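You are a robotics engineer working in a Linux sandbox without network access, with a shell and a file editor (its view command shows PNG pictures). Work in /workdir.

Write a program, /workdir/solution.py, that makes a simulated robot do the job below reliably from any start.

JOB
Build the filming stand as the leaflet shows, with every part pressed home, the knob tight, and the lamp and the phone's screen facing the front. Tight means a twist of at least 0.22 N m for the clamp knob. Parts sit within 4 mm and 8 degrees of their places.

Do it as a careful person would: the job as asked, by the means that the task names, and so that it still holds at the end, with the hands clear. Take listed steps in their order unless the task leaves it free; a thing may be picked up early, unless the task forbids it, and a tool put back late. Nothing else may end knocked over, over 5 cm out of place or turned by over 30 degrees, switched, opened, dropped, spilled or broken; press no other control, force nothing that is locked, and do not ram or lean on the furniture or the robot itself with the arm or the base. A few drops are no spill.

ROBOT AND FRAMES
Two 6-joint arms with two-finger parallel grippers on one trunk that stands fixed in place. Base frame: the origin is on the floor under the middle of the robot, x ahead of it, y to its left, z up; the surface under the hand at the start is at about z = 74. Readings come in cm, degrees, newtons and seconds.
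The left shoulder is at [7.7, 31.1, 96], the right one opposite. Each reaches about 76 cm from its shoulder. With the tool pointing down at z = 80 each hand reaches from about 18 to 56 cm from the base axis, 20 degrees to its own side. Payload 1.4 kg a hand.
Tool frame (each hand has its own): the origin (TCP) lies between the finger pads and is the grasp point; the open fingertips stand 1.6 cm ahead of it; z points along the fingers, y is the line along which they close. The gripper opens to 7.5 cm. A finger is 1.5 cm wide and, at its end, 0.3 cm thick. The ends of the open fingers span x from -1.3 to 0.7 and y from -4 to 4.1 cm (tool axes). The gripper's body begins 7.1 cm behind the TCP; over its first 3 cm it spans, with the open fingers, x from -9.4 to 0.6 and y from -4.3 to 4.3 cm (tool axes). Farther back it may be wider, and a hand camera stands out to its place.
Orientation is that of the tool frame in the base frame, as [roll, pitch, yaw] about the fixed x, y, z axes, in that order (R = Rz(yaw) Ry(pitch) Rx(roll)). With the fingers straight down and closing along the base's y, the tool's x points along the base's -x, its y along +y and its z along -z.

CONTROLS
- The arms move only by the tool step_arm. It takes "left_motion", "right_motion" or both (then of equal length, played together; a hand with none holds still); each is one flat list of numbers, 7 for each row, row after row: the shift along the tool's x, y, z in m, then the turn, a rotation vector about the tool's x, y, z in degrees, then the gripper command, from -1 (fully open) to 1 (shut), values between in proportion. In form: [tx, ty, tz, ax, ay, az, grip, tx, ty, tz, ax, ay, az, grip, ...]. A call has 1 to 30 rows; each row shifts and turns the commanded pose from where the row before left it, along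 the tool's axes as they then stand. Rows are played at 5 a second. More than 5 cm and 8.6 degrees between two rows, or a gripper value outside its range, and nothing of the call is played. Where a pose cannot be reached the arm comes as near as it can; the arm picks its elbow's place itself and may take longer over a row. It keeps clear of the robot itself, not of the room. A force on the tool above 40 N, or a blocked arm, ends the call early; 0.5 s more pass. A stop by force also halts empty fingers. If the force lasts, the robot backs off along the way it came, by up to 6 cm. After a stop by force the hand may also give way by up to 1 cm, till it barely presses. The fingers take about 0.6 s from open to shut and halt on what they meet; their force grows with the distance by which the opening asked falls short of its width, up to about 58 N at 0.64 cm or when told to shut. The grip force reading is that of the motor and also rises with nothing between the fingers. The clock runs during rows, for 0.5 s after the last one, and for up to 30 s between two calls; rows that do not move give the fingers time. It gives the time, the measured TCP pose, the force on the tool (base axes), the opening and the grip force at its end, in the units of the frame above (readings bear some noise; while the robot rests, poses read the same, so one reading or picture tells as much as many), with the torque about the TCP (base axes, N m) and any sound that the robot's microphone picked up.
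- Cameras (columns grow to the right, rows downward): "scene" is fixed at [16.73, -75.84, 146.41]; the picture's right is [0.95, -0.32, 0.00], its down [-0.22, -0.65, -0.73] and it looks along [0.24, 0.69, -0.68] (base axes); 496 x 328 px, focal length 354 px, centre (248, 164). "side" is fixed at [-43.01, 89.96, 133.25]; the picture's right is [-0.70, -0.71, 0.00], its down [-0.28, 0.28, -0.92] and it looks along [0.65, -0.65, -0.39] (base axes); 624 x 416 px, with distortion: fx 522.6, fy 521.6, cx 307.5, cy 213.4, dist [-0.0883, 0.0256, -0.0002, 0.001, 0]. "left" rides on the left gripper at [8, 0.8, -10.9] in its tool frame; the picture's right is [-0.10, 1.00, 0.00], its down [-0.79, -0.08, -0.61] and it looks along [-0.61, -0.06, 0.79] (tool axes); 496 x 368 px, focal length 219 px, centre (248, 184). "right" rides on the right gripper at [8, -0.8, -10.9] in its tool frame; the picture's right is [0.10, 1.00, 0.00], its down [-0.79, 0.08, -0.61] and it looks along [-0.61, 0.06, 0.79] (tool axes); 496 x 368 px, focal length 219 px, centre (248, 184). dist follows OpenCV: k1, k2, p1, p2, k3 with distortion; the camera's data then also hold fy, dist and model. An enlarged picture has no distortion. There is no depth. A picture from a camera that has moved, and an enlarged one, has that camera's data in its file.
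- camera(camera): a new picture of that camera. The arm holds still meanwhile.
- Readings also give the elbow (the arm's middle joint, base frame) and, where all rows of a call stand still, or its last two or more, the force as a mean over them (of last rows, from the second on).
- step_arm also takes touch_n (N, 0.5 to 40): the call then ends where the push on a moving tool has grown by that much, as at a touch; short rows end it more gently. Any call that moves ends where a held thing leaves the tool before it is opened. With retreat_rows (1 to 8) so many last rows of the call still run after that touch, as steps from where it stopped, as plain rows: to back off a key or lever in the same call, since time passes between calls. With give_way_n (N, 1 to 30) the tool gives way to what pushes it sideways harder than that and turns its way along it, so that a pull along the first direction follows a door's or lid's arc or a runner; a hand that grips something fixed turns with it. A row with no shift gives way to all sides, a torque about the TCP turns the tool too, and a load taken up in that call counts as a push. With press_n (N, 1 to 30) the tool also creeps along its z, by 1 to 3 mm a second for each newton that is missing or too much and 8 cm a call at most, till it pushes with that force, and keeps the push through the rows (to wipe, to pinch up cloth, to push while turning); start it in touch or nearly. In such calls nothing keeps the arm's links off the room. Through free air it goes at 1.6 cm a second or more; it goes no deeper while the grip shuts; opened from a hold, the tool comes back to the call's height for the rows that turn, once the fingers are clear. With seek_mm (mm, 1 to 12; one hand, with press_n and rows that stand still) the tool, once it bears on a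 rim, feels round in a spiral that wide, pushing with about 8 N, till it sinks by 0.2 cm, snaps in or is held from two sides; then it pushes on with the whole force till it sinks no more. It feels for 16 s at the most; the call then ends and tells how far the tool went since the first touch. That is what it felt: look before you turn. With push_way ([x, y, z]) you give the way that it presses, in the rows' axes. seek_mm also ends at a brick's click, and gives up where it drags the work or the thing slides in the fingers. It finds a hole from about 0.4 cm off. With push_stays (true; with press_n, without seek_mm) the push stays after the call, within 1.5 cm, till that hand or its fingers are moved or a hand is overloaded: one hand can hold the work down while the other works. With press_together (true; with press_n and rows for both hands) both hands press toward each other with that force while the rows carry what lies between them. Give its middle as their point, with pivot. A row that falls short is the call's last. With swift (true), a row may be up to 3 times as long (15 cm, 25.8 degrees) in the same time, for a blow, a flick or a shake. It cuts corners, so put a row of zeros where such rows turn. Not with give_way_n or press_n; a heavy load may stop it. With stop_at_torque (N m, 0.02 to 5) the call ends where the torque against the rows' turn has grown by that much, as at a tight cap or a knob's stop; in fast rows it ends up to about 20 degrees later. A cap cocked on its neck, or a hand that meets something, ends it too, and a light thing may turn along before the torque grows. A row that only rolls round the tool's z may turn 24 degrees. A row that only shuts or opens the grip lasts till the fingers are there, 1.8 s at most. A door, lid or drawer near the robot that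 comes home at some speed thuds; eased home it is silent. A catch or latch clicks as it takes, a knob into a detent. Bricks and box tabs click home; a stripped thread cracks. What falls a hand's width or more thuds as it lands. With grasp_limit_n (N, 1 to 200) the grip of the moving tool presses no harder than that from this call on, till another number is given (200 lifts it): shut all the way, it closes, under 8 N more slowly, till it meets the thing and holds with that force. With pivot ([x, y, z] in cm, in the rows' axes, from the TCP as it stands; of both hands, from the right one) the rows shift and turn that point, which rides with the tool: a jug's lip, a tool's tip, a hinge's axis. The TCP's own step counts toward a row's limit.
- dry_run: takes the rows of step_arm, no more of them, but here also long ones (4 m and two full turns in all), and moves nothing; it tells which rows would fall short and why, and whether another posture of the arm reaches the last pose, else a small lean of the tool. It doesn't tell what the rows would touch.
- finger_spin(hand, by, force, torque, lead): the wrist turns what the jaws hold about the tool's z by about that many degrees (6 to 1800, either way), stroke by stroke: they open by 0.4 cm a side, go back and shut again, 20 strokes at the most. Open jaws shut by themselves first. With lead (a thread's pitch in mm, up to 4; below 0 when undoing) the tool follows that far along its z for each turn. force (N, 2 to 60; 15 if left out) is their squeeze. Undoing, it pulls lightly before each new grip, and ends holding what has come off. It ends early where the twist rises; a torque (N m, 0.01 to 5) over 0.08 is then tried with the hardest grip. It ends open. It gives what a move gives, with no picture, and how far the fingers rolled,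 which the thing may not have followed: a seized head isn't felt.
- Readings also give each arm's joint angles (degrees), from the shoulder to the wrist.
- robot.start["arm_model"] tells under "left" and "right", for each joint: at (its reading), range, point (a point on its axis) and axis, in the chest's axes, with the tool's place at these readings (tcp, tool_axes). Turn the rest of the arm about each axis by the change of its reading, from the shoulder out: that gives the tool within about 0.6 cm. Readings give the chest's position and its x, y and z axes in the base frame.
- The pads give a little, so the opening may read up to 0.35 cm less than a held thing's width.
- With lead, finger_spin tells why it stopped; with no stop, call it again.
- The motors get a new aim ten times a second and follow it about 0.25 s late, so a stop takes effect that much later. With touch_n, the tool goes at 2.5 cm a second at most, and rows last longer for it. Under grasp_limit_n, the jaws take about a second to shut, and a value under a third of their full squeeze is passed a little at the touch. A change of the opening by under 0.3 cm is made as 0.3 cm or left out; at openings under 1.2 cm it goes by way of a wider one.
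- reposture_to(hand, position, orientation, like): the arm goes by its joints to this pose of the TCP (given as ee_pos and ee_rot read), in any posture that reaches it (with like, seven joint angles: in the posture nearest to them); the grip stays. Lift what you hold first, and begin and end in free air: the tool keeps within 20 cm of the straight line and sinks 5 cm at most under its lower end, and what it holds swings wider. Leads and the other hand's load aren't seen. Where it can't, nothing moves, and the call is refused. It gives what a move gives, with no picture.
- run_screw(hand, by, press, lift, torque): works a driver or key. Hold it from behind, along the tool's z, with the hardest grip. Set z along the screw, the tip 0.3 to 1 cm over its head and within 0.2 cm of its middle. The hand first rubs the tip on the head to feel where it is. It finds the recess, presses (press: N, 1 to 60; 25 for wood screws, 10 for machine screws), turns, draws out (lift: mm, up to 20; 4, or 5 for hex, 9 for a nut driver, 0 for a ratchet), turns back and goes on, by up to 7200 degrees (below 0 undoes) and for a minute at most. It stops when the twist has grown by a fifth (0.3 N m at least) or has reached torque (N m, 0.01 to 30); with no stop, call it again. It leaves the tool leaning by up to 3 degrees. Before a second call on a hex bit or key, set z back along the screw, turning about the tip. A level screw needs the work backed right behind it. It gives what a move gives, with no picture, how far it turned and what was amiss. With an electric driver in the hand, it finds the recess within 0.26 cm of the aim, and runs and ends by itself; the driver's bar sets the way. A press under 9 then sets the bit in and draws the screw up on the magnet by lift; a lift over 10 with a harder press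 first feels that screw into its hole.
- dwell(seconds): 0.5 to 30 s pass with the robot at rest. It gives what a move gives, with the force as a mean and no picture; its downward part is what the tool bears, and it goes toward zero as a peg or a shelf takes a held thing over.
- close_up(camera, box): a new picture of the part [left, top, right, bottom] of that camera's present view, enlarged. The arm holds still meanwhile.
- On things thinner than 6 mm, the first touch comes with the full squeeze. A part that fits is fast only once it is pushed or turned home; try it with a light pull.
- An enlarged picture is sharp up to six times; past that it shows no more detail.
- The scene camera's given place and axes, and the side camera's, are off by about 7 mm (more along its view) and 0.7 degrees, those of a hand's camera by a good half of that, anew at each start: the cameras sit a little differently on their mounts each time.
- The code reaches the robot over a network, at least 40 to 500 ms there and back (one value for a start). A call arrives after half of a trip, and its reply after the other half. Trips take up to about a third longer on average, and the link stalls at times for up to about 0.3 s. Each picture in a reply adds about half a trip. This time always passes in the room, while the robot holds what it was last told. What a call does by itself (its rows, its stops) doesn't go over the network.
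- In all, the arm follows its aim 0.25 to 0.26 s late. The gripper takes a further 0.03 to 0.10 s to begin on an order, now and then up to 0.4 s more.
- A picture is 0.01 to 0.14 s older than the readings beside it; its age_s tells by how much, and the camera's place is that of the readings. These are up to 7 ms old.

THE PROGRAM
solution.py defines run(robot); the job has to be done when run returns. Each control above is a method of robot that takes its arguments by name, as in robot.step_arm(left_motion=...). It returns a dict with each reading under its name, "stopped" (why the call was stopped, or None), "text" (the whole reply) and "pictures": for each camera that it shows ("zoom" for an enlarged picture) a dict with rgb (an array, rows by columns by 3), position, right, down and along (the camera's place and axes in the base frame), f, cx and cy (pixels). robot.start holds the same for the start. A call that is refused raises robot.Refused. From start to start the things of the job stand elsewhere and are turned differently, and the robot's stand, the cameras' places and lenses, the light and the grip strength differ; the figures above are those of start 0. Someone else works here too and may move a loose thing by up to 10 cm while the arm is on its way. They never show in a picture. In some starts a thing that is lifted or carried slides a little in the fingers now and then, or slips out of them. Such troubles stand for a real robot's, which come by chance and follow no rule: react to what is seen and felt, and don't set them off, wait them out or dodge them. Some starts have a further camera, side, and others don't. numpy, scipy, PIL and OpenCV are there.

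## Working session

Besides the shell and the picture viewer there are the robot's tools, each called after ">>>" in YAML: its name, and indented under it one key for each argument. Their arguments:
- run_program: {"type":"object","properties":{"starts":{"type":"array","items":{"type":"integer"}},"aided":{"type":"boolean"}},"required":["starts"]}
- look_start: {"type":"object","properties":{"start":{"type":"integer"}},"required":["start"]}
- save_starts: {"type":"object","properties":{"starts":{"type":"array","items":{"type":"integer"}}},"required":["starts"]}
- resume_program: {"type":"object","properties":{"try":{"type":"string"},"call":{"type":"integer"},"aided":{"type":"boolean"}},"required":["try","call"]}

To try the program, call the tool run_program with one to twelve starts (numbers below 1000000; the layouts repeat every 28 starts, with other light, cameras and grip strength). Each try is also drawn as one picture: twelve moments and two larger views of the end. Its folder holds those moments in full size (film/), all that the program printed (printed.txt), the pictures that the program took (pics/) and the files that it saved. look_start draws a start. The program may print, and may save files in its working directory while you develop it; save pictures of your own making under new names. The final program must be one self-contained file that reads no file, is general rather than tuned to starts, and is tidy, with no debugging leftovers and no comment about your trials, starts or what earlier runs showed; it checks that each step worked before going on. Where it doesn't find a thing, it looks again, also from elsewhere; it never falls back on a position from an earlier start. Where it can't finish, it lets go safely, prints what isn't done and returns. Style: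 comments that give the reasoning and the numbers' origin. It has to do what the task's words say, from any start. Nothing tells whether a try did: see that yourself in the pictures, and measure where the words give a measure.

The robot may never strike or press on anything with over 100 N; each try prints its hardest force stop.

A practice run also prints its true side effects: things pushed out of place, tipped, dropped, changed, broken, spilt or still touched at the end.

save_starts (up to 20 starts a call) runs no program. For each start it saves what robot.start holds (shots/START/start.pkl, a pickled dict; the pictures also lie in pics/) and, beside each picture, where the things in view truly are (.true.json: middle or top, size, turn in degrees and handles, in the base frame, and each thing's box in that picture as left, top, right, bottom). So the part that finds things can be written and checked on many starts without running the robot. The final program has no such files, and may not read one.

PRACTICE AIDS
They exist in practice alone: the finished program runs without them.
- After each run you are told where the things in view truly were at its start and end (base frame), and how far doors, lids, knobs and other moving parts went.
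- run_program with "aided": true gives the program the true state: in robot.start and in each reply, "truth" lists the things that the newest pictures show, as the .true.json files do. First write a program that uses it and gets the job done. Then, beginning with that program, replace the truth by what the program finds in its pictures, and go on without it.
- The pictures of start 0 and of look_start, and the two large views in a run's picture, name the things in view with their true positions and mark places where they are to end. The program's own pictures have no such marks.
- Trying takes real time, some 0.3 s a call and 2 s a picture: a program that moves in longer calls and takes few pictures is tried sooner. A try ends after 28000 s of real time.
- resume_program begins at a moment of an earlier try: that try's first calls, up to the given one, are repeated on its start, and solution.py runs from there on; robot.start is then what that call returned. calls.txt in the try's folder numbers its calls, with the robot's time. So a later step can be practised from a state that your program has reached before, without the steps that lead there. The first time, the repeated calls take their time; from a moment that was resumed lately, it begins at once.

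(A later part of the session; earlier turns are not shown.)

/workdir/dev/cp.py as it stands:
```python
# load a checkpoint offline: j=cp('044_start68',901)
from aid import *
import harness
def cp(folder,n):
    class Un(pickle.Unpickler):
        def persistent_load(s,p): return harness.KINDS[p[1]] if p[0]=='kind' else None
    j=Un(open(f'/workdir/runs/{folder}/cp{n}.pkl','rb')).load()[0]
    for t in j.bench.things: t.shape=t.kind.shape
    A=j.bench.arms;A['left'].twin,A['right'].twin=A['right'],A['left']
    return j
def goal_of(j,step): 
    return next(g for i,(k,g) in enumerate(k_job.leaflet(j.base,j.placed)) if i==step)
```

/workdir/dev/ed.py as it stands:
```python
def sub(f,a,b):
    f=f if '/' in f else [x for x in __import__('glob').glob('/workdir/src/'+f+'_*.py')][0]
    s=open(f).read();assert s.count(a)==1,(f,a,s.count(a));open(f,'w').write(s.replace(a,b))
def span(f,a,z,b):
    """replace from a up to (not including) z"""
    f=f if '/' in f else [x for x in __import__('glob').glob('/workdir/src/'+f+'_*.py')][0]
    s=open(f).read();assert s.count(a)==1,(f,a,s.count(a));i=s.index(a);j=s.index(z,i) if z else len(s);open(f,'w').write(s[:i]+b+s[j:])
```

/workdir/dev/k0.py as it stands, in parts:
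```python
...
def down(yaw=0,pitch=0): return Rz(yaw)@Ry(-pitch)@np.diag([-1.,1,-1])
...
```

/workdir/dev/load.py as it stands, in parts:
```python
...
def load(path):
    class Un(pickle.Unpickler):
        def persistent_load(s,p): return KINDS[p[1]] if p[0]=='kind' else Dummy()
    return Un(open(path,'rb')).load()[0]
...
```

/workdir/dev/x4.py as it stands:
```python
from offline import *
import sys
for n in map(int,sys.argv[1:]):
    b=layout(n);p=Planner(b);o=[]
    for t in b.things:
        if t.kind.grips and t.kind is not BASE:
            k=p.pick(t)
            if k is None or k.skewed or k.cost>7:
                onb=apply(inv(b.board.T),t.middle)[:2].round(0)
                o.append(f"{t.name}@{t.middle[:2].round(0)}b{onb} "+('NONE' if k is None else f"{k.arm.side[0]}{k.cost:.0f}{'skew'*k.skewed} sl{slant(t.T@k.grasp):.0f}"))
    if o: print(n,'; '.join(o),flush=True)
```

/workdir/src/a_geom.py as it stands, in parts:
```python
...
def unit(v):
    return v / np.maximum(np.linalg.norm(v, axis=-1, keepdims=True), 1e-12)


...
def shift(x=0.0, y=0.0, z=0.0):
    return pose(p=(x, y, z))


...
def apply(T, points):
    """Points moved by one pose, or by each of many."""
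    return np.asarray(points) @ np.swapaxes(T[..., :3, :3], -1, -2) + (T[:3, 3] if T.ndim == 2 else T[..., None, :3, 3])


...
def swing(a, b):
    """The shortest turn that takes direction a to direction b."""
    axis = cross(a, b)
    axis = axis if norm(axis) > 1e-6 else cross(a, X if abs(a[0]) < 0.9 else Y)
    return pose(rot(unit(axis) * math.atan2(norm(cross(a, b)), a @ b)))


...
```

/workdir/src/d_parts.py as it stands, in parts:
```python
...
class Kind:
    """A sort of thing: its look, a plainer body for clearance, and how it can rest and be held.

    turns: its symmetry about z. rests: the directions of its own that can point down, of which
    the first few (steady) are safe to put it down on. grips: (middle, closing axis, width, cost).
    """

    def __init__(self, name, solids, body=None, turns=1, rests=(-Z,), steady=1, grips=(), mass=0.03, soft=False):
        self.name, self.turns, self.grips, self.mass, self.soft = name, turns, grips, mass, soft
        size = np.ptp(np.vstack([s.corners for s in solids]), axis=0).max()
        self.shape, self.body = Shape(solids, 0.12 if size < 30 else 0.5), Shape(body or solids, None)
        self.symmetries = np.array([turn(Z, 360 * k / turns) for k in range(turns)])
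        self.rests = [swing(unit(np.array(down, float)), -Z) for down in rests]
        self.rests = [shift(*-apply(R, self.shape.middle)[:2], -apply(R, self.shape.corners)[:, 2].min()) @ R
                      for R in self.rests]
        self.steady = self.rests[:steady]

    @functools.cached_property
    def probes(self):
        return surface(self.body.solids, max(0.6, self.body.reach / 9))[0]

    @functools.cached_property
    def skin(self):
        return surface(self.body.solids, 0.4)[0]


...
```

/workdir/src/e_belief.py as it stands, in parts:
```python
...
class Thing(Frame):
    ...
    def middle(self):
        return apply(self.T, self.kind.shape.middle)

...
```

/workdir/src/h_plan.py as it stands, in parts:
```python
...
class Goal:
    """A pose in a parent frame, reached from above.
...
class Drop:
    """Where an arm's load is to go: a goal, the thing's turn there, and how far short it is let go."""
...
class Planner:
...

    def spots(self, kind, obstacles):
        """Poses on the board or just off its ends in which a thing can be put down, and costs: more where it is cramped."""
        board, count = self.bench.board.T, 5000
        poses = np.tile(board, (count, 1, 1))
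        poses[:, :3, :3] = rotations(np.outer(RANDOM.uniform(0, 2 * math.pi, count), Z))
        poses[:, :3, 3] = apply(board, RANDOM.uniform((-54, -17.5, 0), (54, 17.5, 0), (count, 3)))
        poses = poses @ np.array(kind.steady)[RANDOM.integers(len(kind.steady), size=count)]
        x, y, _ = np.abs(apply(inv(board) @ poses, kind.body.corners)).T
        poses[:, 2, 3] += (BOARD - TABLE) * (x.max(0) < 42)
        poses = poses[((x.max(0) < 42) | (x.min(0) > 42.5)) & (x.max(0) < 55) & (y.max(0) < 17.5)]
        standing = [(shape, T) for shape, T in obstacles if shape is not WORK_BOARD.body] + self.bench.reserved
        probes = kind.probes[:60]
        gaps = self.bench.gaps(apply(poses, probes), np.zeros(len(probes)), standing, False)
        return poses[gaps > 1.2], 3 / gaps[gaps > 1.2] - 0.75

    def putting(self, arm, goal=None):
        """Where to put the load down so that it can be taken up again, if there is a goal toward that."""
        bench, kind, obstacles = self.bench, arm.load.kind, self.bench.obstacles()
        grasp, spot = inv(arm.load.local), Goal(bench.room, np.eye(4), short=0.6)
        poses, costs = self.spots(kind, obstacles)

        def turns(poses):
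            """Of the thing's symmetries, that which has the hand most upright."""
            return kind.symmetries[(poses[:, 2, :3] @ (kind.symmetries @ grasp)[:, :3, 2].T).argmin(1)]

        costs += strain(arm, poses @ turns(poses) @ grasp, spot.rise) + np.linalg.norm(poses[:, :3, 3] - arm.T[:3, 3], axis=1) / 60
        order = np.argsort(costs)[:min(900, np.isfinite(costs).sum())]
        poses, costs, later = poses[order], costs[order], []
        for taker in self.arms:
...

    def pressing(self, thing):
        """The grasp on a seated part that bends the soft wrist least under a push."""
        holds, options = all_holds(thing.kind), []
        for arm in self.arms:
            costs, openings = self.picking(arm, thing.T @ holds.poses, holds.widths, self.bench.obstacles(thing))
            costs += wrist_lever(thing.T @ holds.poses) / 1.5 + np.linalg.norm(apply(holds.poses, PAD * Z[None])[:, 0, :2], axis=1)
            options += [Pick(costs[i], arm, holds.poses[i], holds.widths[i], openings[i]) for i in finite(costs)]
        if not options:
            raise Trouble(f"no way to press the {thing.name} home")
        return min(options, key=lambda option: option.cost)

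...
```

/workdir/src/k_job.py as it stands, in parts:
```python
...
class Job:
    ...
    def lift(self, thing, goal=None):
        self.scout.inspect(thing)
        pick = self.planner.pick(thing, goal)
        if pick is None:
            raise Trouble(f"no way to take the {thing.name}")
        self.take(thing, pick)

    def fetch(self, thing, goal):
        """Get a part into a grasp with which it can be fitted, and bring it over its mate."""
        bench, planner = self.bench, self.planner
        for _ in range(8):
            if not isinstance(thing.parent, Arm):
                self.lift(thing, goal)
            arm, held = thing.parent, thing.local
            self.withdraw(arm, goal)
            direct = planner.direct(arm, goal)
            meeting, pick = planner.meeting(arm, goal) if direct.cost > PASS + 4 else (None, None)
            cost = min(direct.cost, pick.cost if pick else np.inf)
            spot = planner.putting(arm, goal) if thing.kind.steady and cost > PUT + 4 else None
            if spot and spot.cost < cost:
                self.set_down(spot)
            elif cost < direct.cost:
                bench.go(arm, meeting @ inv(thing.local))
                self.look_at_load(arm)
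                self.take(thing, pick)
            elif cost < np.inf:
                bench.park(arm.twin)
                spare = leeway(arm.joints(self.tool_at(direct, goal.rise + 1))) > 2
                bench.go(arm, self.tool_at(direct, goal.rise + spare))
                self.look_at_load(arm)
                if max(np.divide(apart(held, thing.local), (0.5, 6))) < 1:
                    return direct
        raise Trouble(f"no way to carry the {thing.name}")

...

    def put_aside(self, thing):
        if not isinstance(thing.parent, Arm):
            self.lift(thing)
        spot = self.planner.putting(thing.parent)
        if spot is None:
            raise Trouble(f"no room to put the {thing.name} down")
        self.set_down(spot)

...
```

```bash
cd /workdir && ./py - <<'E'
from ed import *
sub('h','def spots(self, kind, obstacles):','def spots(self, kind, rests, obstacles):')
sub('h','poses @ np.array(kind.steady)[RANDOM.integers(len(kind.steady), size=count)]','poses @ np.array(rests)[RANDOM.integers(len(rests), size=count)]')
sub('h','''        poses, costs = self.spots(kind, obstacles)
''','''        if not kind.steady:
            return None
        poses, costs = self.spots(kind, kind.steady, obstacles)
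''')
sub('h','''    def pressing(self, thing):''','''    def lowering(self, arm):
        """For a load that cannot be put down steadily: the pose on the table from which it has least far to tip."""
        kind, obstacles, spot = arm.load.kind, self.bench.obstacles(), Goal(self.bench.room, np.eye(4), short=0.6)
        poses, costs = self.spots(kind, [kind.resting(down) for down in RANDOM.normal(size=(300, 3))], obstacles)
        placing, shorts = self.placing(arm, poses @ inv(arm.load.local), np.full(len(poses), arm.width + 0.2), spot, obstacles)
        costs += placing + 3 * apply(poses, kind.shape.middle[None])[:, 0, 2]
        if np.isfinite(costs).any():
            return Drop(costs.min(), arm, Goal(self.bench.room, poses[costs.argmin()]), short=shorts[costs.argmin()])

    def pressing(self, thing):''')
span('d','        self.rests = [swing(unit','    @functools.cached_property','''        self.rests = [self.resting(down) for down in rests]
        self.steady = self.rests[:steady]

    def resting(self, down):
        """Its pose on the plane z = 0 with this direction of its own pointing down."""
        R = swing(unit(np.array(down, float)), -Z)
        return shift(*-apply(R, self.shape.middle)[:2], -apply(R, self.shape.corners)[:, 2].min()) @ R

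''')
sub('k','''    def put_aside(self, thing):
        if not isinstance(thing.parent, Arm):
            self.lift(thing)
        spot = self.planner.putting(thing.parent)
''','''    def put_aside(self, thing):
        if not isinstance(thing.parent, Arm):
            self.lift(thing)
        spot = self.planner.putting(thing.parent) or self.planner.lowering(thing.parent)
''')
sub('k',"if thing.kind.steady and cost > PUT + 4 else None","if cost > PUT + 4 else None")
E
cat > /tmp/a.py <<'E'
from cp import *
for f,n,s in (('044_start68',901,'right'),('044_start75',667,'left')):
    j=cp(f,n);arm=j.bench.arms[s];t=time.time();d=j.planner.lowering(arm);print(d.T.round(2),apply(d.T,arm.load.kind.shape.middle),time.time()-t)
E
./py /tmp/a.py
```

```text
[[ -0.74   0.48   0.48  32.33]
 [ -0.68  -0.51  -0.53 -10.96]
 [ -0.01  -0.71   0.7   75.01]
 [  0.     0.     0.     1.  ]] [ 34.01 -12.85  77.5 ] 0.0943758487701416
[[ -0.59  -0.8    0.02  27.65]
 [  0.39  -0.26   0.88 -28.68]
 [ -0.71   0.53   0.47  75.75]
 [  0.     0.     0.     1.  ]] [ 27.81 -21.78  79.38] 0.0840446949005127
```

>>> run_program:
  starts: [84,87,89,90,91,92]
  aided: true

```text
start 84: the program ran to its end; ended at 2854 s after 1703 calls; force stops 0; side effects: none; picture: runs/047_start84/film.png
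truly, at the start (base frame, cm): stand base middle [41.2, 4.0, 76.3], turned -88.0 degrees; spacer sleeve middle [30.7, 17.4, 75.5], turned 132.0 degrees; short stand arm middle [42.8, 33.6, 75.6], turned 75.0 degrees; spacer sleeve middle [57.9, 17.8, 75.5], turned -154.0 degrees; long stand arm middle [45.7, 17.7, 75.6], turned -178.0 degrees; spacer sleeve middle [31.3, 44.3, 75.5], turned -21.0 degrees; medium stand arm middle [55.6, 11.2, 75.6], turned -93.0 degrees; phone middle [47.9, -11.8, 78.6], turned -178.0 degrees; shutter remote middle [30.1, -5.9, 75.4], turned 109.0 degrees; square column middle [58.4, -4.4, 75.9], turned -95.0 degrees; clamp knob middle [30.8, -14.8, 75.6], turned 2.0 degrees; microphone middle [52.9, 4.8, 75.7], turned -126.0 degrees; foam windscreen middle [35.0, -34.1, 76.1], turned -1.0 degrees; video lamp middle [49.8, -44.1, 75.1], turned -35.0 degrees; phone cradle middle [48.1, -15.5, 77.1], turned 2.0 degrees; phone block middle [48.0, -13.8, 75.7], turned -88.0 degrees
truly, at the end (base frame, cm): stand base middle [35.3, 13.1, 76.3], turned -88.0 degrees; spacer sleeve middle [37.8, 13.1, 79.3], turned 92.0 degrees; short stand arm middle [37.7, 16.6, 81.2], turned -88.0 degrees; spacer sleeve middle [37.8, 13.1, 83.1], turned -178.0 degrees; long stand arm middle [38.0, 7.6, 85.0], turned -87.0 degrees; spacer sleeve middle [37.8, 13.1, 86.9], turned -87.0 degrees; medium stand arm middle [34.1, 13.0, 88.8], turned -88.0 degrees; phone middle [29.8, 12.5, 94.6], turned -88.0 degrees; shutter remote middle [32.1, 6.2, 76.7], turned 92.0 degrees; square column middle [37.8, 13.1, 83.6], turned 2.0 degrees; clamp knob middle [37.8, 13.1, 90.8], turned 70.0 degrees; microphone middle [37.5, 20.6, 83.9], turned -87.0 degrees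; foam windscreen middle [37.5, 20.6, 86.1], turned 45.0 degrees; video lamp middle [38.3, 1.6, 88.0], turned -87.0 degrees; phone cradle middle [29.8, 12.9, 90.1], turned 92.0 degrees
Giving up: some parts do not stay as they should. Not done: phone

start 87: the program ran to its end; ended at 2645 s after 1559 calls; force stops 0; side effects: none; picture: runs/047_start87/film.png
truly, at the start (base frame, cm): stand base middle [51.7, 9.6, 76.3], turned 90.0 degrees; spacer sleeve middle [41.6, 5.8, 75.5], turned 179.0 degrees; short stand arm middle [43.1, 30.6, 75.6], turned -162.0 degrees; spacer sleeve middle [49.9, 43.8, 75.5], turned 21.0 degrees; long stand arm middle [67.6, 16.5, 75.6], turned -98.0 degrees; spacer sleeve middle [64.6, 36.9, 75.5], turned -65.0 degrees; medium stand arm middle [35.9, 17.3, 75.6], turned -90.0 degrees; phone middle [56.7, -12.7, 78.6], turned -180.0 degrees; shutter remote middle [38.4, 0.3, 75.4], turned -172.0 degrees; square column middle [54.6, -5.4, 75.9], turned 167.0 degrees; clamp knob middle [38.4, -10.9, 75.6], turned -83.0 degrees; microphone middle [63.2, -5.1, 75.7], turned -32.0 degrees; foam windscreen middle [42.7, -17.7, 76.1], turned -153.0 degrees; video lamp middle [55.2, -39.9, 75.5], turned -3.0 degrees; phone cradle middle [30.6, -16.1, 74.9], turned 85.0 degrees; work board middle [50.5, 3.3, 74.3], turned -90.0 degrees
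truly, at the end (base frame, cm): stand base middle [39.3, 14.8, 76.3], turned -86.0 degrees; spacer sleeve middle [41.8, 15.0, 86.9], turned 94.0 degrees; short stand arm middle [41.5, 18.5, 81.2], turned -86.0 degrees; spacer sleeve middle [41.8, 15.0, 79.3], turned 4.0 degrees; long stand arm middle [42.2, 9.5, 85.0], turned -86.0 degrees; spacer sleeve middle [41.8, 15.0, 83.1], turned -86.0 degrees; medium stand arm middle [38.1, 14.8, 88.8], turned -87.0 degrees; phone middle [33.8, 14.6, 93.8], turned -86.0 degrees; shutter remote middle [36.3, 7.7, 76.7], turned 94.0 degrees; square column middle [41.8, 15.0, 83.6], turned -176.0 degrees; clamp knob middle [41.8, 15.0, 90.8], turned 154.0 degrees; microphone middle [41.2, 22.5, 83.9], turned 4.0 degrees; foam windscreen middle [41.2, 22.5, 86.1], turned -9.0 degrees; video lamp middle [42.6, 3.5, 88.0], turned -86.0 degrees; phone cradle middle [33.8, 14.6, 90.1], turned 95.0 degrees
Trying again: the windscreen does not go in.
Trying again: the windscreen does not go in.
The stand is built and checked.

start 89: the program ran to its end; ended at 1925 s after 1028 calls; force stops 0; side effects: none; picture: runs/047_start89/film.png
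truly, at the start (base frame, cm): stand base middle [59.0, 1.7, 76.3], turned 95.0 degrees; spacer sleeve middle [31.7, 23.8, 75.5], turned 140.0 degrees; short stand arm middle [30.9, 13.9, 75.6], turned 101.0 degrees; spacer sleeve middle [43.8, 34.7, 75.5], turned -55.0 degrees; long stand arm middle [42.2, 4.0, 75.6], turned -88.0 degrees; spacer sleeve middle [30.7, 33.7, 75.5], turned -143.0 degrees; medium stand arm middle [49.8, 25.5, 75.6], turned -61.0 degrees; phone middle [52.0, -15.0, 78.6], turned 180.0 degrees; shutter remote middle [36.6, -9.5, 75.4], turned -121.0 degrees; square column middle [39.5, -42.8, 75.6], turned 93.0 degrees; clamp knob middle [35.0, -16.0, 75.6], turned 0.0 degrees; microphone middle [31.0, -35.6, 75.7], turned -102.0 degrees; foam windscreen middle [37.7, -31.1, 76.1], turned 163.0 degrees; video lamp middle [51.0, -35.0, 78.7], turned -90.0 degrees; phone cradle middle [58.4, -42.6, 75.0], turned 178.0 degrees; work board middle [46.0, 1.0, 74.3], turned -90.0 degrees
truly, at the end (base frame, cm): stand base middle [35.2, 8.8, 76.3], turned -91.0 degrees; spacer sleeve middle [37.7, 8.7, 79.3], turned 179.0 degrees; short stand arm middle [37.7, 12.2, 81.2], turned -91.0 degrees; spacer sleeve middle [37.7, 8.8, 86.9], turned -92.0 degrees; long stand arm middle [37.5, 3.2, 85.0], turned -92.0 degrees; spacer sleeve middle [37.7, 8.7, 83.1], turned 178.0 degrees; medium stand arm middle [34.0, 8.9, 88.8], turned -93.0 degrees; phone middle [29.7, 9.1, 93.8], turned -92.0 degrees; shutter remote middle [31.7, 2.0, 76.7], turned -91.0 degrees; square column middle [37.7, 8.7, 83.6], turned -91.0 degrees; clamp knob middle [37.7, 8.7, 90.8], turned 35.0 degrees; microphone middle [37.8, 16.2, 83.9], turned -91.0 degrees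; foam windscreen middle [37.8, 16.2, 86.1], turned -32.0 degrees; video lamp middle [37.4, -2.8, 88.0], turned -91.0 degrees; phone cradle middle [29.7, 9.1, 90.1], turned 88.0 degrees
The stand is built and checked.

start 90: the program ran to its end; ended at 2944 s after 1734 calls; force stops 0; side effects: none; picture: runs/047_start90/film.png
truly, at the start (base frame, cm): stand base middle [57.1, 3.6, 76.3], turned -13.0 degrees; spacer sleeve middle [52.2, 21.5, 75.5], turned 87.0 degrees; short stand arm middle [62.6, 22.3, 75.6], turned 5.0 degrees; spacer sleeve middle [34.6, 42.6, 75.5], turned -110.0 degrees; long stand arm middle [49.7, 37.0, 75.6], turned -36.0 degrees; spacer sleeve middle [50.8, 47.7, 75.5], turned 152.0 degrees; medium stand arm middle [38.2, 3.5, 75.6], turned -164.0 degrees; phone middle [56.6, -8.7, 78.6], turned -179.0 degrees; shutter remote middle [34.7, -37.0, 74.8], turned -105.0 degrees; square column middle [44.4, -16.7, 75.9], turned 2.0 degrees; clamp knob middle [43.1, -9.7, 75.6], turned -164.0 degrees; microphone middle [38.3, -21.9, 75.7], turned -58.0 degrees; foam windscreen middle [36.1, -26.3, 76.1], turned 78.0 degrees; video lamp middle [60.3, -34.8, 75.6], turned -21.0 degrees; phone cradle middle [56.6, -12.5, 77.1], turned 1.0 degrees; parts block middle [55.8, -25.7, 75.7], turned -89.0 degrees
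truly, at the end (base frame, cm): stand base middle [38.1, 15.1, 76.3], turned -89.0 degrees; spacer sleeve middle [40.6, 15.2, 79.3], turned 90.0 degrees; short stand arm middle [40.5, 18.6, 81.2], turned -90.0 degrees; spacer sleeve middle [40.6, 15.1, 83.1], turned -90.0 degrees; long stand arm middle [40.6, 9.6, 85.0], turned -90.0 degrees; spacer sleeve middle [40.6, 15.2, 86.9], turned -180.0 degrees; medium stand arm middle [36.8, 15.2, 88.8], turned -90.0 degrees; phone middle [32.6, 15.3, 93.8], turned -90.0 degrees; shutter remote middle [34.8, 8.3, 76.7], turned 91.0 degrees; square column middle [40.6, 15.2, 83.6], turned -179.0 degrees; clamp knob middle [40.6, 15.1, 90.8], turned 3.0 degrees; microphone middle [40.5, 22.6, 83.9], turned 0.0 degrees; foam windscreen middle [45.2, 34.6, 76.6], turned -28.0 degrees; video lamp middle [40.6, 3.6, 87.9], turned -89.0 degrees; phone cradle middle [32.6, 15.2, 90.1], turned 90.0 degrees
Leaving out a view: the right arm was stopped on its way.
Trying again: the sleeve is not where it was.
Trying again: the fingers did not close on the lamp as planned.
Trying again: the hand was stopped short of the lamp.
Trying again: the phone does not go in.
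Trying again: the windscreen does not sit in the hand as it should.
Trying again: the windscreen does not sit in the hand as it should.
Trying again: the windscreen does not sit in the hand as it should.
Trying again: the windscreen is not in its seat.
Trying again: the windscreen does not sit in the hand as it should.
Trying again: the windscreen does not go in.
Giving up: six tries have failed. Not done: windscreen
Trying again: no free way for the left arm.

start 91: the program ran to its end; ended at 1892 s after 1042 calls; force stops 0; side effects: none; picture: runs/047_start91/film.png
truly, at the start (base frame, cm): stand base middle [35.5, 3.3, 76.3], turned -88.0 degrees; spacer sleeve middle [31.8, 41.6, 75.5], turned 15.0 degrees; short stand arm middle [54.9, 30.7, 75.4], turned 179.0 degrees; spacer sleeve middle [22.4, 3.0, 75.5], turned 106.0 degrees; long stand arm middle [42.9, 26.0, 75.6], turned -119.0 degrees; spacer sleeve middle [20.2, 40.6, 75.5], turned 51.0 degrees; medium stand arm middle [23.7, 12.1, 75.6], turned 14.0 degrees; phone middle [42.0, -12.5, 78.6], turned -178.0 degrees; shutter remote middle [20.1, -30.5, 75.4], turned -45.0 degrees; square column middle [50.2, -3.6, 75.9], turned -73.0 degrees; clamp knob middle [28.9, -13.2, 75.6], turned -134.0 degrees; microphone middle [50.1, -36.4, 75.7], turned 175.0 degrees; foam windscreen middle [32.8, -47.6, 75.5], turned 96.0 degrees; video lamp middle [43.9, -40.4, 75.4], turned 179.0 degrees; phone cradle middle [19.7, -8.8, 75.5], turned 79.0 degrees; phone block middle [42.1, -14.5, 75.7], turned -88.0 degrees
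truly, at the end (base frame, cm): stand base middle [36.3, 13.3, 76.3], turned -87.0 degrees; spacer sleeve middle [38.8, 13.4, 83.1], turned -88.0 degrees; short stand arm middle [38.6, 16.9, 81.2], turned -87.0 degrees; spacer sleeve middle [38.8, 13.4, 79.3], turned -87.0 degrees; long stand arm middle [39.0, 7.9, 85.0], turned -87.0 degrees; spacer sleeve middle [38.7, 13.4, 86.9], turned -178.0 degrees; medium stand arm middle [35.0, 13.3, 88.8], turned -88.0 degrees; phone middle [30.8, 13.1, 93.8], turned -87.0 degrees; shutter remote middle [33.2, 6.2, 76.7], turned -87.0 degrees; square column middle [38.8, 13.4, 83.6], turned -177.0 degrees; clamp knob middle [38.7, 13.4, 90.8], turned -83.0 degrees; microphone middle [38.4, 20.9, 83.9], turned -87.0 degrees; foam windscreen middle [38.4, 20.9, 86.1], turned -161.0 degrees; video lamp middle [39.3, 1.9, 88.0], turned -87.0 degrees; phone cradle middle [30.8, 13.2, 90.1], turned 92.0 degrees
The stand is built and checked.

start 92: the program ran to its end; ended at 1563 s after 842 calls; force stops 0; side effects: none; picture: runs/047_start92/film.png
truly, at the start (base frame, cm): stand base middle [44.6, 5.6, 76.3], turned -91.0 degrees; spacer sleeve middle [40.6, 39.4, 75.5], turned -56.0 degrees; short stand arm middle [61.5, 29.2, 75.6], turned 88.0 degrees; spacer sleeve middle [31.3, 4.0, 75.5], turned -174.0 degrees; long stand arm middle [54.1, 38.6, 75.6], turned 96.0 degrees; spacer sleeve middle [35.2, 25.6, 75.5], turned 66.0 degrees; medium stand arm middle [56.0, 9.4, 75.6], turned -7.0 degrees; phone middle [50.4, -10.5, 78.6], turned 179.0 degrees; shutter remote middle [34.1, -33.2, 75.4], turned -113.0 degrees; square column middle [26.8, -29.9, 75.9], turned 99.0 degrees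; clamp knob middle [31.5, -7.6, 75.6], turned 118.0 degrees; microphone middle [63.4, -2.7, 75.2], turned 42.0 degrees; foam windscreen middle [66.0, -24.7, 75.5], turned 75.0 degrees; video lamp middle [49.2, -30.5, 78.7], turned -91.0 degrees; phone cradle middle [50.4, -14.3, 77.1], turned -1.0 degrees; work board middle [44.6, 5.6, 74.3], turned -91.0 degrees
truly, at the end (base frame, cm): stand base middle [35.8, 10.7, 76.3], turned -89.0 degrees; spacer sleeve middle [38.3, 10.7, 86.9], turned -180.0 degrees; short stand arm middle [38.3, 14.2, 81.2], turned -89.0 degrees; spacer sleeve middle [38.3, 10.7, 83.1], turned -180.0 degrees; long stand arm middle [38.4, 5.2, 85.0], turned -89.0 degrees; spacer sleeve middle [38.3, 10.7, 79.3], turned 91.0 degrees; medium stand arm middle [34.6, 10.7, 88.8], turned -90.0 degrees; phone middle [43.5, -41.5, 74.4], turned 167.0 degrees; shutter remote middle [32.5, 3.8, 76.7], turned -89.0 degrees; square column middle [38.3, 10.7, 83.6], turned -89.0 degrees; clamp knob middle [38.3, 10.7, 90.8], turned 109.0 degrees; microphone middle [38.3, 18.2, 83.9], turned 0.0 degrees; foam windscreen middle [66.0, -24.7, 75.5], turned 75.0 degrees; video lamp middle [38.4, -0.8, 88.0], turned -89.0 degrees; phone cradle middle [30.3, 10.7, 90.1], turned 90.0 degrees
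Trying again: the microphone does not sit in the hand as it should.
Trying again: no way to carry the phone.
Trying again: no way to carry the phone.
Trying again: no way to carry the phone.
Trying again: no way to carry the phone.
Trying again: no way to carry the phone.
Trying again: no way to carry the phone.
Giving up: six tries have failed. Not done: phone, windscreen
```

```bash
cd /workdir; ./l3 047_ | cut -c1-1100
```

```text
047_start84: |base@76 L PUT L PUT L |remote@140 L t1 |column@176 R L t1 L |sleeve@249 L t1 |shor@282 L t2 |sleeve@327 L t1 |long@369 L t2 |sleeve@419 L t2 |medi@462 L t2 |knob@517 L t1 h0.86 |cradle@669 R t1 h0.38 |lamp@715 R L t9 h0.44 |microp@835 R L t2 nosnap L |phone@921 R t3 h0.64 L |windsc@1536 R L t1 |over@1614 WRONG [12]  |phone@1628 h0.84 L |over@1651 WRONG [12]  |phone@1665 h0.69 L |over@1687 WRONG [12]  <<1701 Giving up: some parts do not stay as they should. Not done: phone>> t=2846
047_start87: |base@69 L PUT L PUT R PUT L L L |remote@191 R t2 |column@235 R L t1 |sleeve@322 L t2 |shor@378 L t1 |sleeve@417 L t1 |long@450 L t1 |sleeve@498 L t5 |medi@545 L t1 |knob@573 L t3 h0.84 |cradle@763 R L t4 |lamp@842 R L t1 |microp@917 R L t2 |phone@993 R t1 |windsc@1044 R L t24 <<1269 the windscreen does not go in.>> |windsc@1270 t24 <<1480 the windscreen does not go in.>> |afresh@1482 PUT L t1 |over@1543 WRONG []  <<1556 The stand is built and checked.>> t=2631
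047_start89: |base@75 L PUT L PUT L L L L L L |remote@216 R t1 |column@259 R L t1 |sleeve@318 L t1 |shor@352 L t2 |sleeve@395 L t2 |long@439 L t2 |sleeve@485 L t1 |medi@527 L t1 |knob@567 L t1 h0.77 |cradle@730 R L t1 |lamp@788 R t1 |microp@834 R L t1 |phone@890 R t5 |windsc@946 R PUT R L t1 |over@1014 WRONG []  <<1025 The stand is built and checked.>> t=1911
047_start90: <<58 Leaving out a view: the right arm was stopped on its way.>> |base@71 R PUT L L |remote@128 R t1 |column@166 R L t1 |sleeve@224 L <<228 the sleeve is not where it was.>> |sleeve@231 L t1 |shor@273 L t2 |sleeve@320 L t1 |long@363 L t1 |sleeve@403 L t1 |medi@445 R t1 |knob@495 L t2 |cradle@665 R t1 |lamp@711 R <<725 the fingers did not close on the lamp as planned.>> |lamp@728 R L <<758 the hand was stopped short of the lamp.>> |afresh@762 PUT R L t3 |microp@843 R L t1 |phone@902 R t24 <<1074 the phone does not go in.>> |phone@1076 t3 |windsc@1104 R L <<1141 the windscreen does not sit in the hand as it should.>> |windsc@1142 PUT SEEK R <<1175 the windscreen does not sit in the hand as it should.>> |afresh@1176 PUT R L <<1219 the windscreen does not sit in the hand as it should.>> |windsc@1220 PUT SEEK R PUT R L t20 nosnap <<1468 the windscreen is not in its seat.>> |afresh@1469 SEEK L PUT L PUT <<1512 the windscreen does not sit in the hand as it should.>> |windsc@1513 PUT SEEK R L t24 <<1724 the windscreen does not go in.>> <<1724 Giving up: six tries have failed. No
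047_start91: |base@80 L PUT L |remote@113 R PUT R t3 |column@182 R L t1 |sleeve@243 L t1 |shor@287 L t1 |sleeve@332 L t2 |long@374 L t1 |sleeve@407 L t1 |medi@441 R t1 |knob@495 L t1 h0.83 |cradle@650 R L t1 |lamp@712 R L t1 |microp@777 R L t1 |phone@838 R t10 |windsc@938 R PUT R L t1 |over@1026 WRONG []  <<1040 The stand is built and checked.>> t=1883
047_start92: |base@79 L PUT L |remote@117 R t3 |column@162 R L t1 |sleeve@229 L t2 |shor@290 L t2 |sleeve@344 L t1 |long@374 L t1 |sleeve@419 L t1 |medi@451 L t1 |knob@484 L t1 h0.86 |cradle@641 R t1 h0.37 |lamp@686 R t1 |microp@725 R <<740 the microphone does not sit in the hand as it should.>> |microp@741 PUT R L t1 |phone@802 R <<827 no way to carry the phone.>> |phone@828 <<828 no way to carry the phone.>> |afresh@829 <<829 no way to carry the phone.>> |phone@830 <<830 no way to carry the phone.>> |afresh@831 <<831 no way to carry the phone.>> |phone@832 <<832 no way to carry the phone.>> <<832 Giving up: six tries have failed. Not done: phone, windscreen>> PUT t=1542
```

```bash
cd /workdir; ./l2 92 "STEP phone" | head -12; ./l2 84 "STEP phone" | head -32
```

```text
runs/047_start92
[802 t=1458 cpu=145] STEP phone 
 notfound phone .07
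 adopt phone .18 clear [50.3 -10.3 79.1] tilt 2 2 views
 adopt phone .16 clear [50.3 -10.3 79.] tilt 1 3 views
[814 t=1508 cpu=146] GRASP phone right cost 1.7 slant 20 at [50.3 -10.3 79.] grip [.24 . 6.06]
 width .82 want .9 off [-.03 .04 .02 -.47 .38 -.02]
 in hand [-.13 -.02 .01 .08 .18 .23]
 direct 1.0
 direct inf
 direct inf
 direct inf
runs/047_start84
[921 t=1545 cpu=134] STEP phone 
 notfound phone .05
 adopt phone .17 clear [47.6 -11.5 79.1] tilt 2 2 views
 adopt phone .19 clear [47.6 -11.5 79.] tilt 1 3 views
[933 t=1594 cpu=136] GRASP phone right cost 2.0 slant 25 at [47.6 -11.5 79.] grip [.3 . 6.03]
 width .84 want .9 off [-.07 .02 .04 -.3 .02 .14]
 in hand [-.41 .02 .12 -.44 .96 .08]
 direct 1.2
 direct 1.0
[945 t=1615 cpu=137] FIT right cost 1.0 slant 23 short .0
 tap[960] aim [-.01 .] hover [.02 .03] land [.02 -.02] h -.41 rot [. -.1 -.2]
 tap[966] aim [-.07 .02] hover [.08 .2] land [-.02 -.03] h -.36 rot [.3 -.1 -.4]
 tap[971] aim [-.07 .08] hover [. .11] land [-.03 .01] h -.44 rot [.3 -. -.2]
 [1512 t=2513 cpu=142] sink off [.06 .04 .78 2.19 -1.08 .63] h .77
 [1516 t=2516 cpu=143] left high .64 true [29.8, 12.5, 94.6] yaw -87.0 tilt 7 est-true [-.47 .73 -.08]
[1516 t=2516 cpu=143] GRASP phone left cost 1.0 slant 16 at [29.3 13.2 94.5] grip [-.12 . 6.09]
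 width .82 want .9 off [-.03 -.02 -.06 -.07 .19 -.17]
 [1532 t=2549 cpu=143] push snap True lever .2
 [1536 t=2552 cpu=144] left high .01 true [29.8, 12.5, 94.6] yaw -87.0 tilt 7 est-true [-.47 .63 -.69]
[1536 t=2552 cpu=144] STEP windscreen 
 adopt windscreen .23 clear [34.7 -34. 76.3] tilt 89 1 views
 adopt windscreen .26 clear [34.6 -34.1 76.3] tilt 89 2 views
[1542 t=2570 cpu=147] GRASP windscreen right cost 5.3 slant 9 at [34.6 -34.1 76.3] grip [-.69 -. 1.42]
 [1557 t=2590.9] step_arm {} stopped: stopped in row 1 (right hand): the held thing left the tool; the commanded pose is now the measured one {'stopped in row 1 (right hand)': 'the held thing left the
 width 2.45 want 3.1 off [-.13 -.05 .17 -.03 .8 -.02]
 in hand [-.07 -.02 .19 1.18 -.25 .13]
 direct inf
[1562 t=2598 cpu=148] GRASP windscreen left cost 6.2 slant 59 at [36.4 -21.3 94.7] grip [-. -.18 3.18]
 [1573 t=2619.6] step_arm {} stopped: stopped in row 1 (left hand): the held thing left the tool; the commanded pose is now the measured one {'stopped in row 1 (left hand)': 'the held thing left the t
 width 2.42 want 3.1 off [. .03 .01 -.5 -.03 -.63]
 REFUSED reposture_to it found no way there; nothing moved
```

```bash
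cd /workdir && awk '/STEP phone/{f=1} f' runs/047_start84/log.txt | grep "^  o[0-9].* \(phone\|cradle\) sup" | head -22 | sed 's/  */ /g; s/\[ /[/g; s/\([[ -]\)0\./\1./g; s/true \[.*yaw/y/' | cut -c1-130
```

```text
 o208 [924] phone sup .39 n 165 d [-.02 .19 .18 -.08 -.08 -.41] y -178.0 tilt 0 est-true [-.24 -.05 .17]
 o209 [928] phone sup .73 n 263 d [-.11 .26 .09 .53 -.32 -.69] y -178.0 tilt 0 est-true [-.27 -.03 .16]
 o210 [933] phone sup .56 n 180 d [-.01 -.18 -.14 -.19 -.46 .32] y -178.0 tilt 0 est-true [-.27 .09 .46]
 o211 [935] phone sup .56 n 173 d [-.9 .02 -.19 .68 .27 .96] y -178.0 tilt 0 est-true [-1.12 .1 .4 ]
 o212 [941] phone sup .49 n 154 d [.4 .05 .08 .4 1.02 .07] y -177.0 tilt 2 est-true [-.61 .14 .56]
 o213 [943] phone sup .61 n 153 d [-.03 1.05 -.39 3.24 -.51 -.74] y -89.0 tilt 0 est-true [-.4 .57 .11]
 o214 [945] phone sup .65 n 154 d [-.01 -.01 -.04 -.27 .06 .01] y -88.0 tilt 2 est-true [-.47 .52 -.02]
 o215 [946] cradle sup .55 n 152 d [.01 -.05 .07 -.01 -.02 -.01] y 92.0 tilt 0 est-true [-.43 .22 .19]
 o215 [946] phone sup .62 n 156 d [-.01 .06 -.01 .19 -.04 .06] y -88.0 tilt 2 est-true [-.43 .48 .07]
 o216 [948] cradle sup .55 n 228 d [-. -.09 .11 -.02 .08 .07] y 92.0 tilt 0 est-true [-.43 .22 .2 ]
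 o216 [948] phone sup .58 n 154 d [.01 .02 .02 .1 .06 -.13] y -88.0 tilt 3 est-true [-.5 .52 .06]
 o217 [954] cradle sup .81 n 284 d [.17 .5 -.13 -.19 .04 .01] y 92.0 tilt 0 est-true [-.43 .22 .19]
 o217 [954] phone sup .50 n 305 d [-.01 -.67 -.14 -.33 -.27 .28] y -88.0 tilt 2 est-true [-.26 .5 -.09]
 o218 [955] cradle sup .74 n 159 d [-.09 .22 -.24 -.05 .03 -.19] y 92.0 tilt 0 est-true [-.43 .21 .19]
 o218 [955] phone sup .39 n 176 d [-.07 .31 -.25 .1 .07 .3 ] y -88.0 tilt 2 est-true [-.23 .55 -.11]
 o219 [956] cradle sup .72 n 257 d [.06 -.09 .11 .01 -.15 .17] y 92.0 tilt 0 est-true [-.43 .22 .19]
 o219 [956] phone sup .72 n 272 d [-.01 -.06 .07 -.22 -. .08] y -88.0 tilt 2 est-true [-.39 .5 -.1 ]
 o220 [1515] cradle sup .47 n 120 d [.02 -.16 .12 .16 -.03 .69] y 92.0 tilt 0 est-true [-.43 .31 .19]
 o221 [1516] phone sup .64 n 232 d [-.03 -.05 -.17 .46 .19 .64] y -87.0 tilt 7 est-true [-.47 .73 -.08]
 o222 [1521] phone sup .66 n 207 d [.17 -.1 -.38 -. -.12 .07] y -87.0 tilt 7 est-true [-.45 .74 -.28]
 o223 [1535] cradle sup .52 n 122 d [-.01 -.02 -.01 .09 -.03 -.13] y 93.0 tilt 0 est-true [-.43 .31 .19]
 o224 [1536] phone sup .75 n 272 d [-.04 -.03 .01 .57 .04 -.3 ] y -87.0 tilt 7 est-true [-.47 .63 -.69]
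```

```bash
cd /workdir; ls; wc -l src/*.py
```

```text
dev
l2
l3
lg
log.txt
pics
py
resume.txt
runs
s2
s4
shots
sj
solution.py
src
start0
v
   261 src/a_geom.py
   197 src/b_vision.py
    88 src/c_kinematics.py
   178 src/d_parts.py
   113 src/e_belief.py
   211 src/f_arm.py
   266 src/g_bench.py
   456 src/h_plan.py
   413 src/i_search.py
   178 src/j_scout.py
   525 src/k_job.py
  2886 total
```

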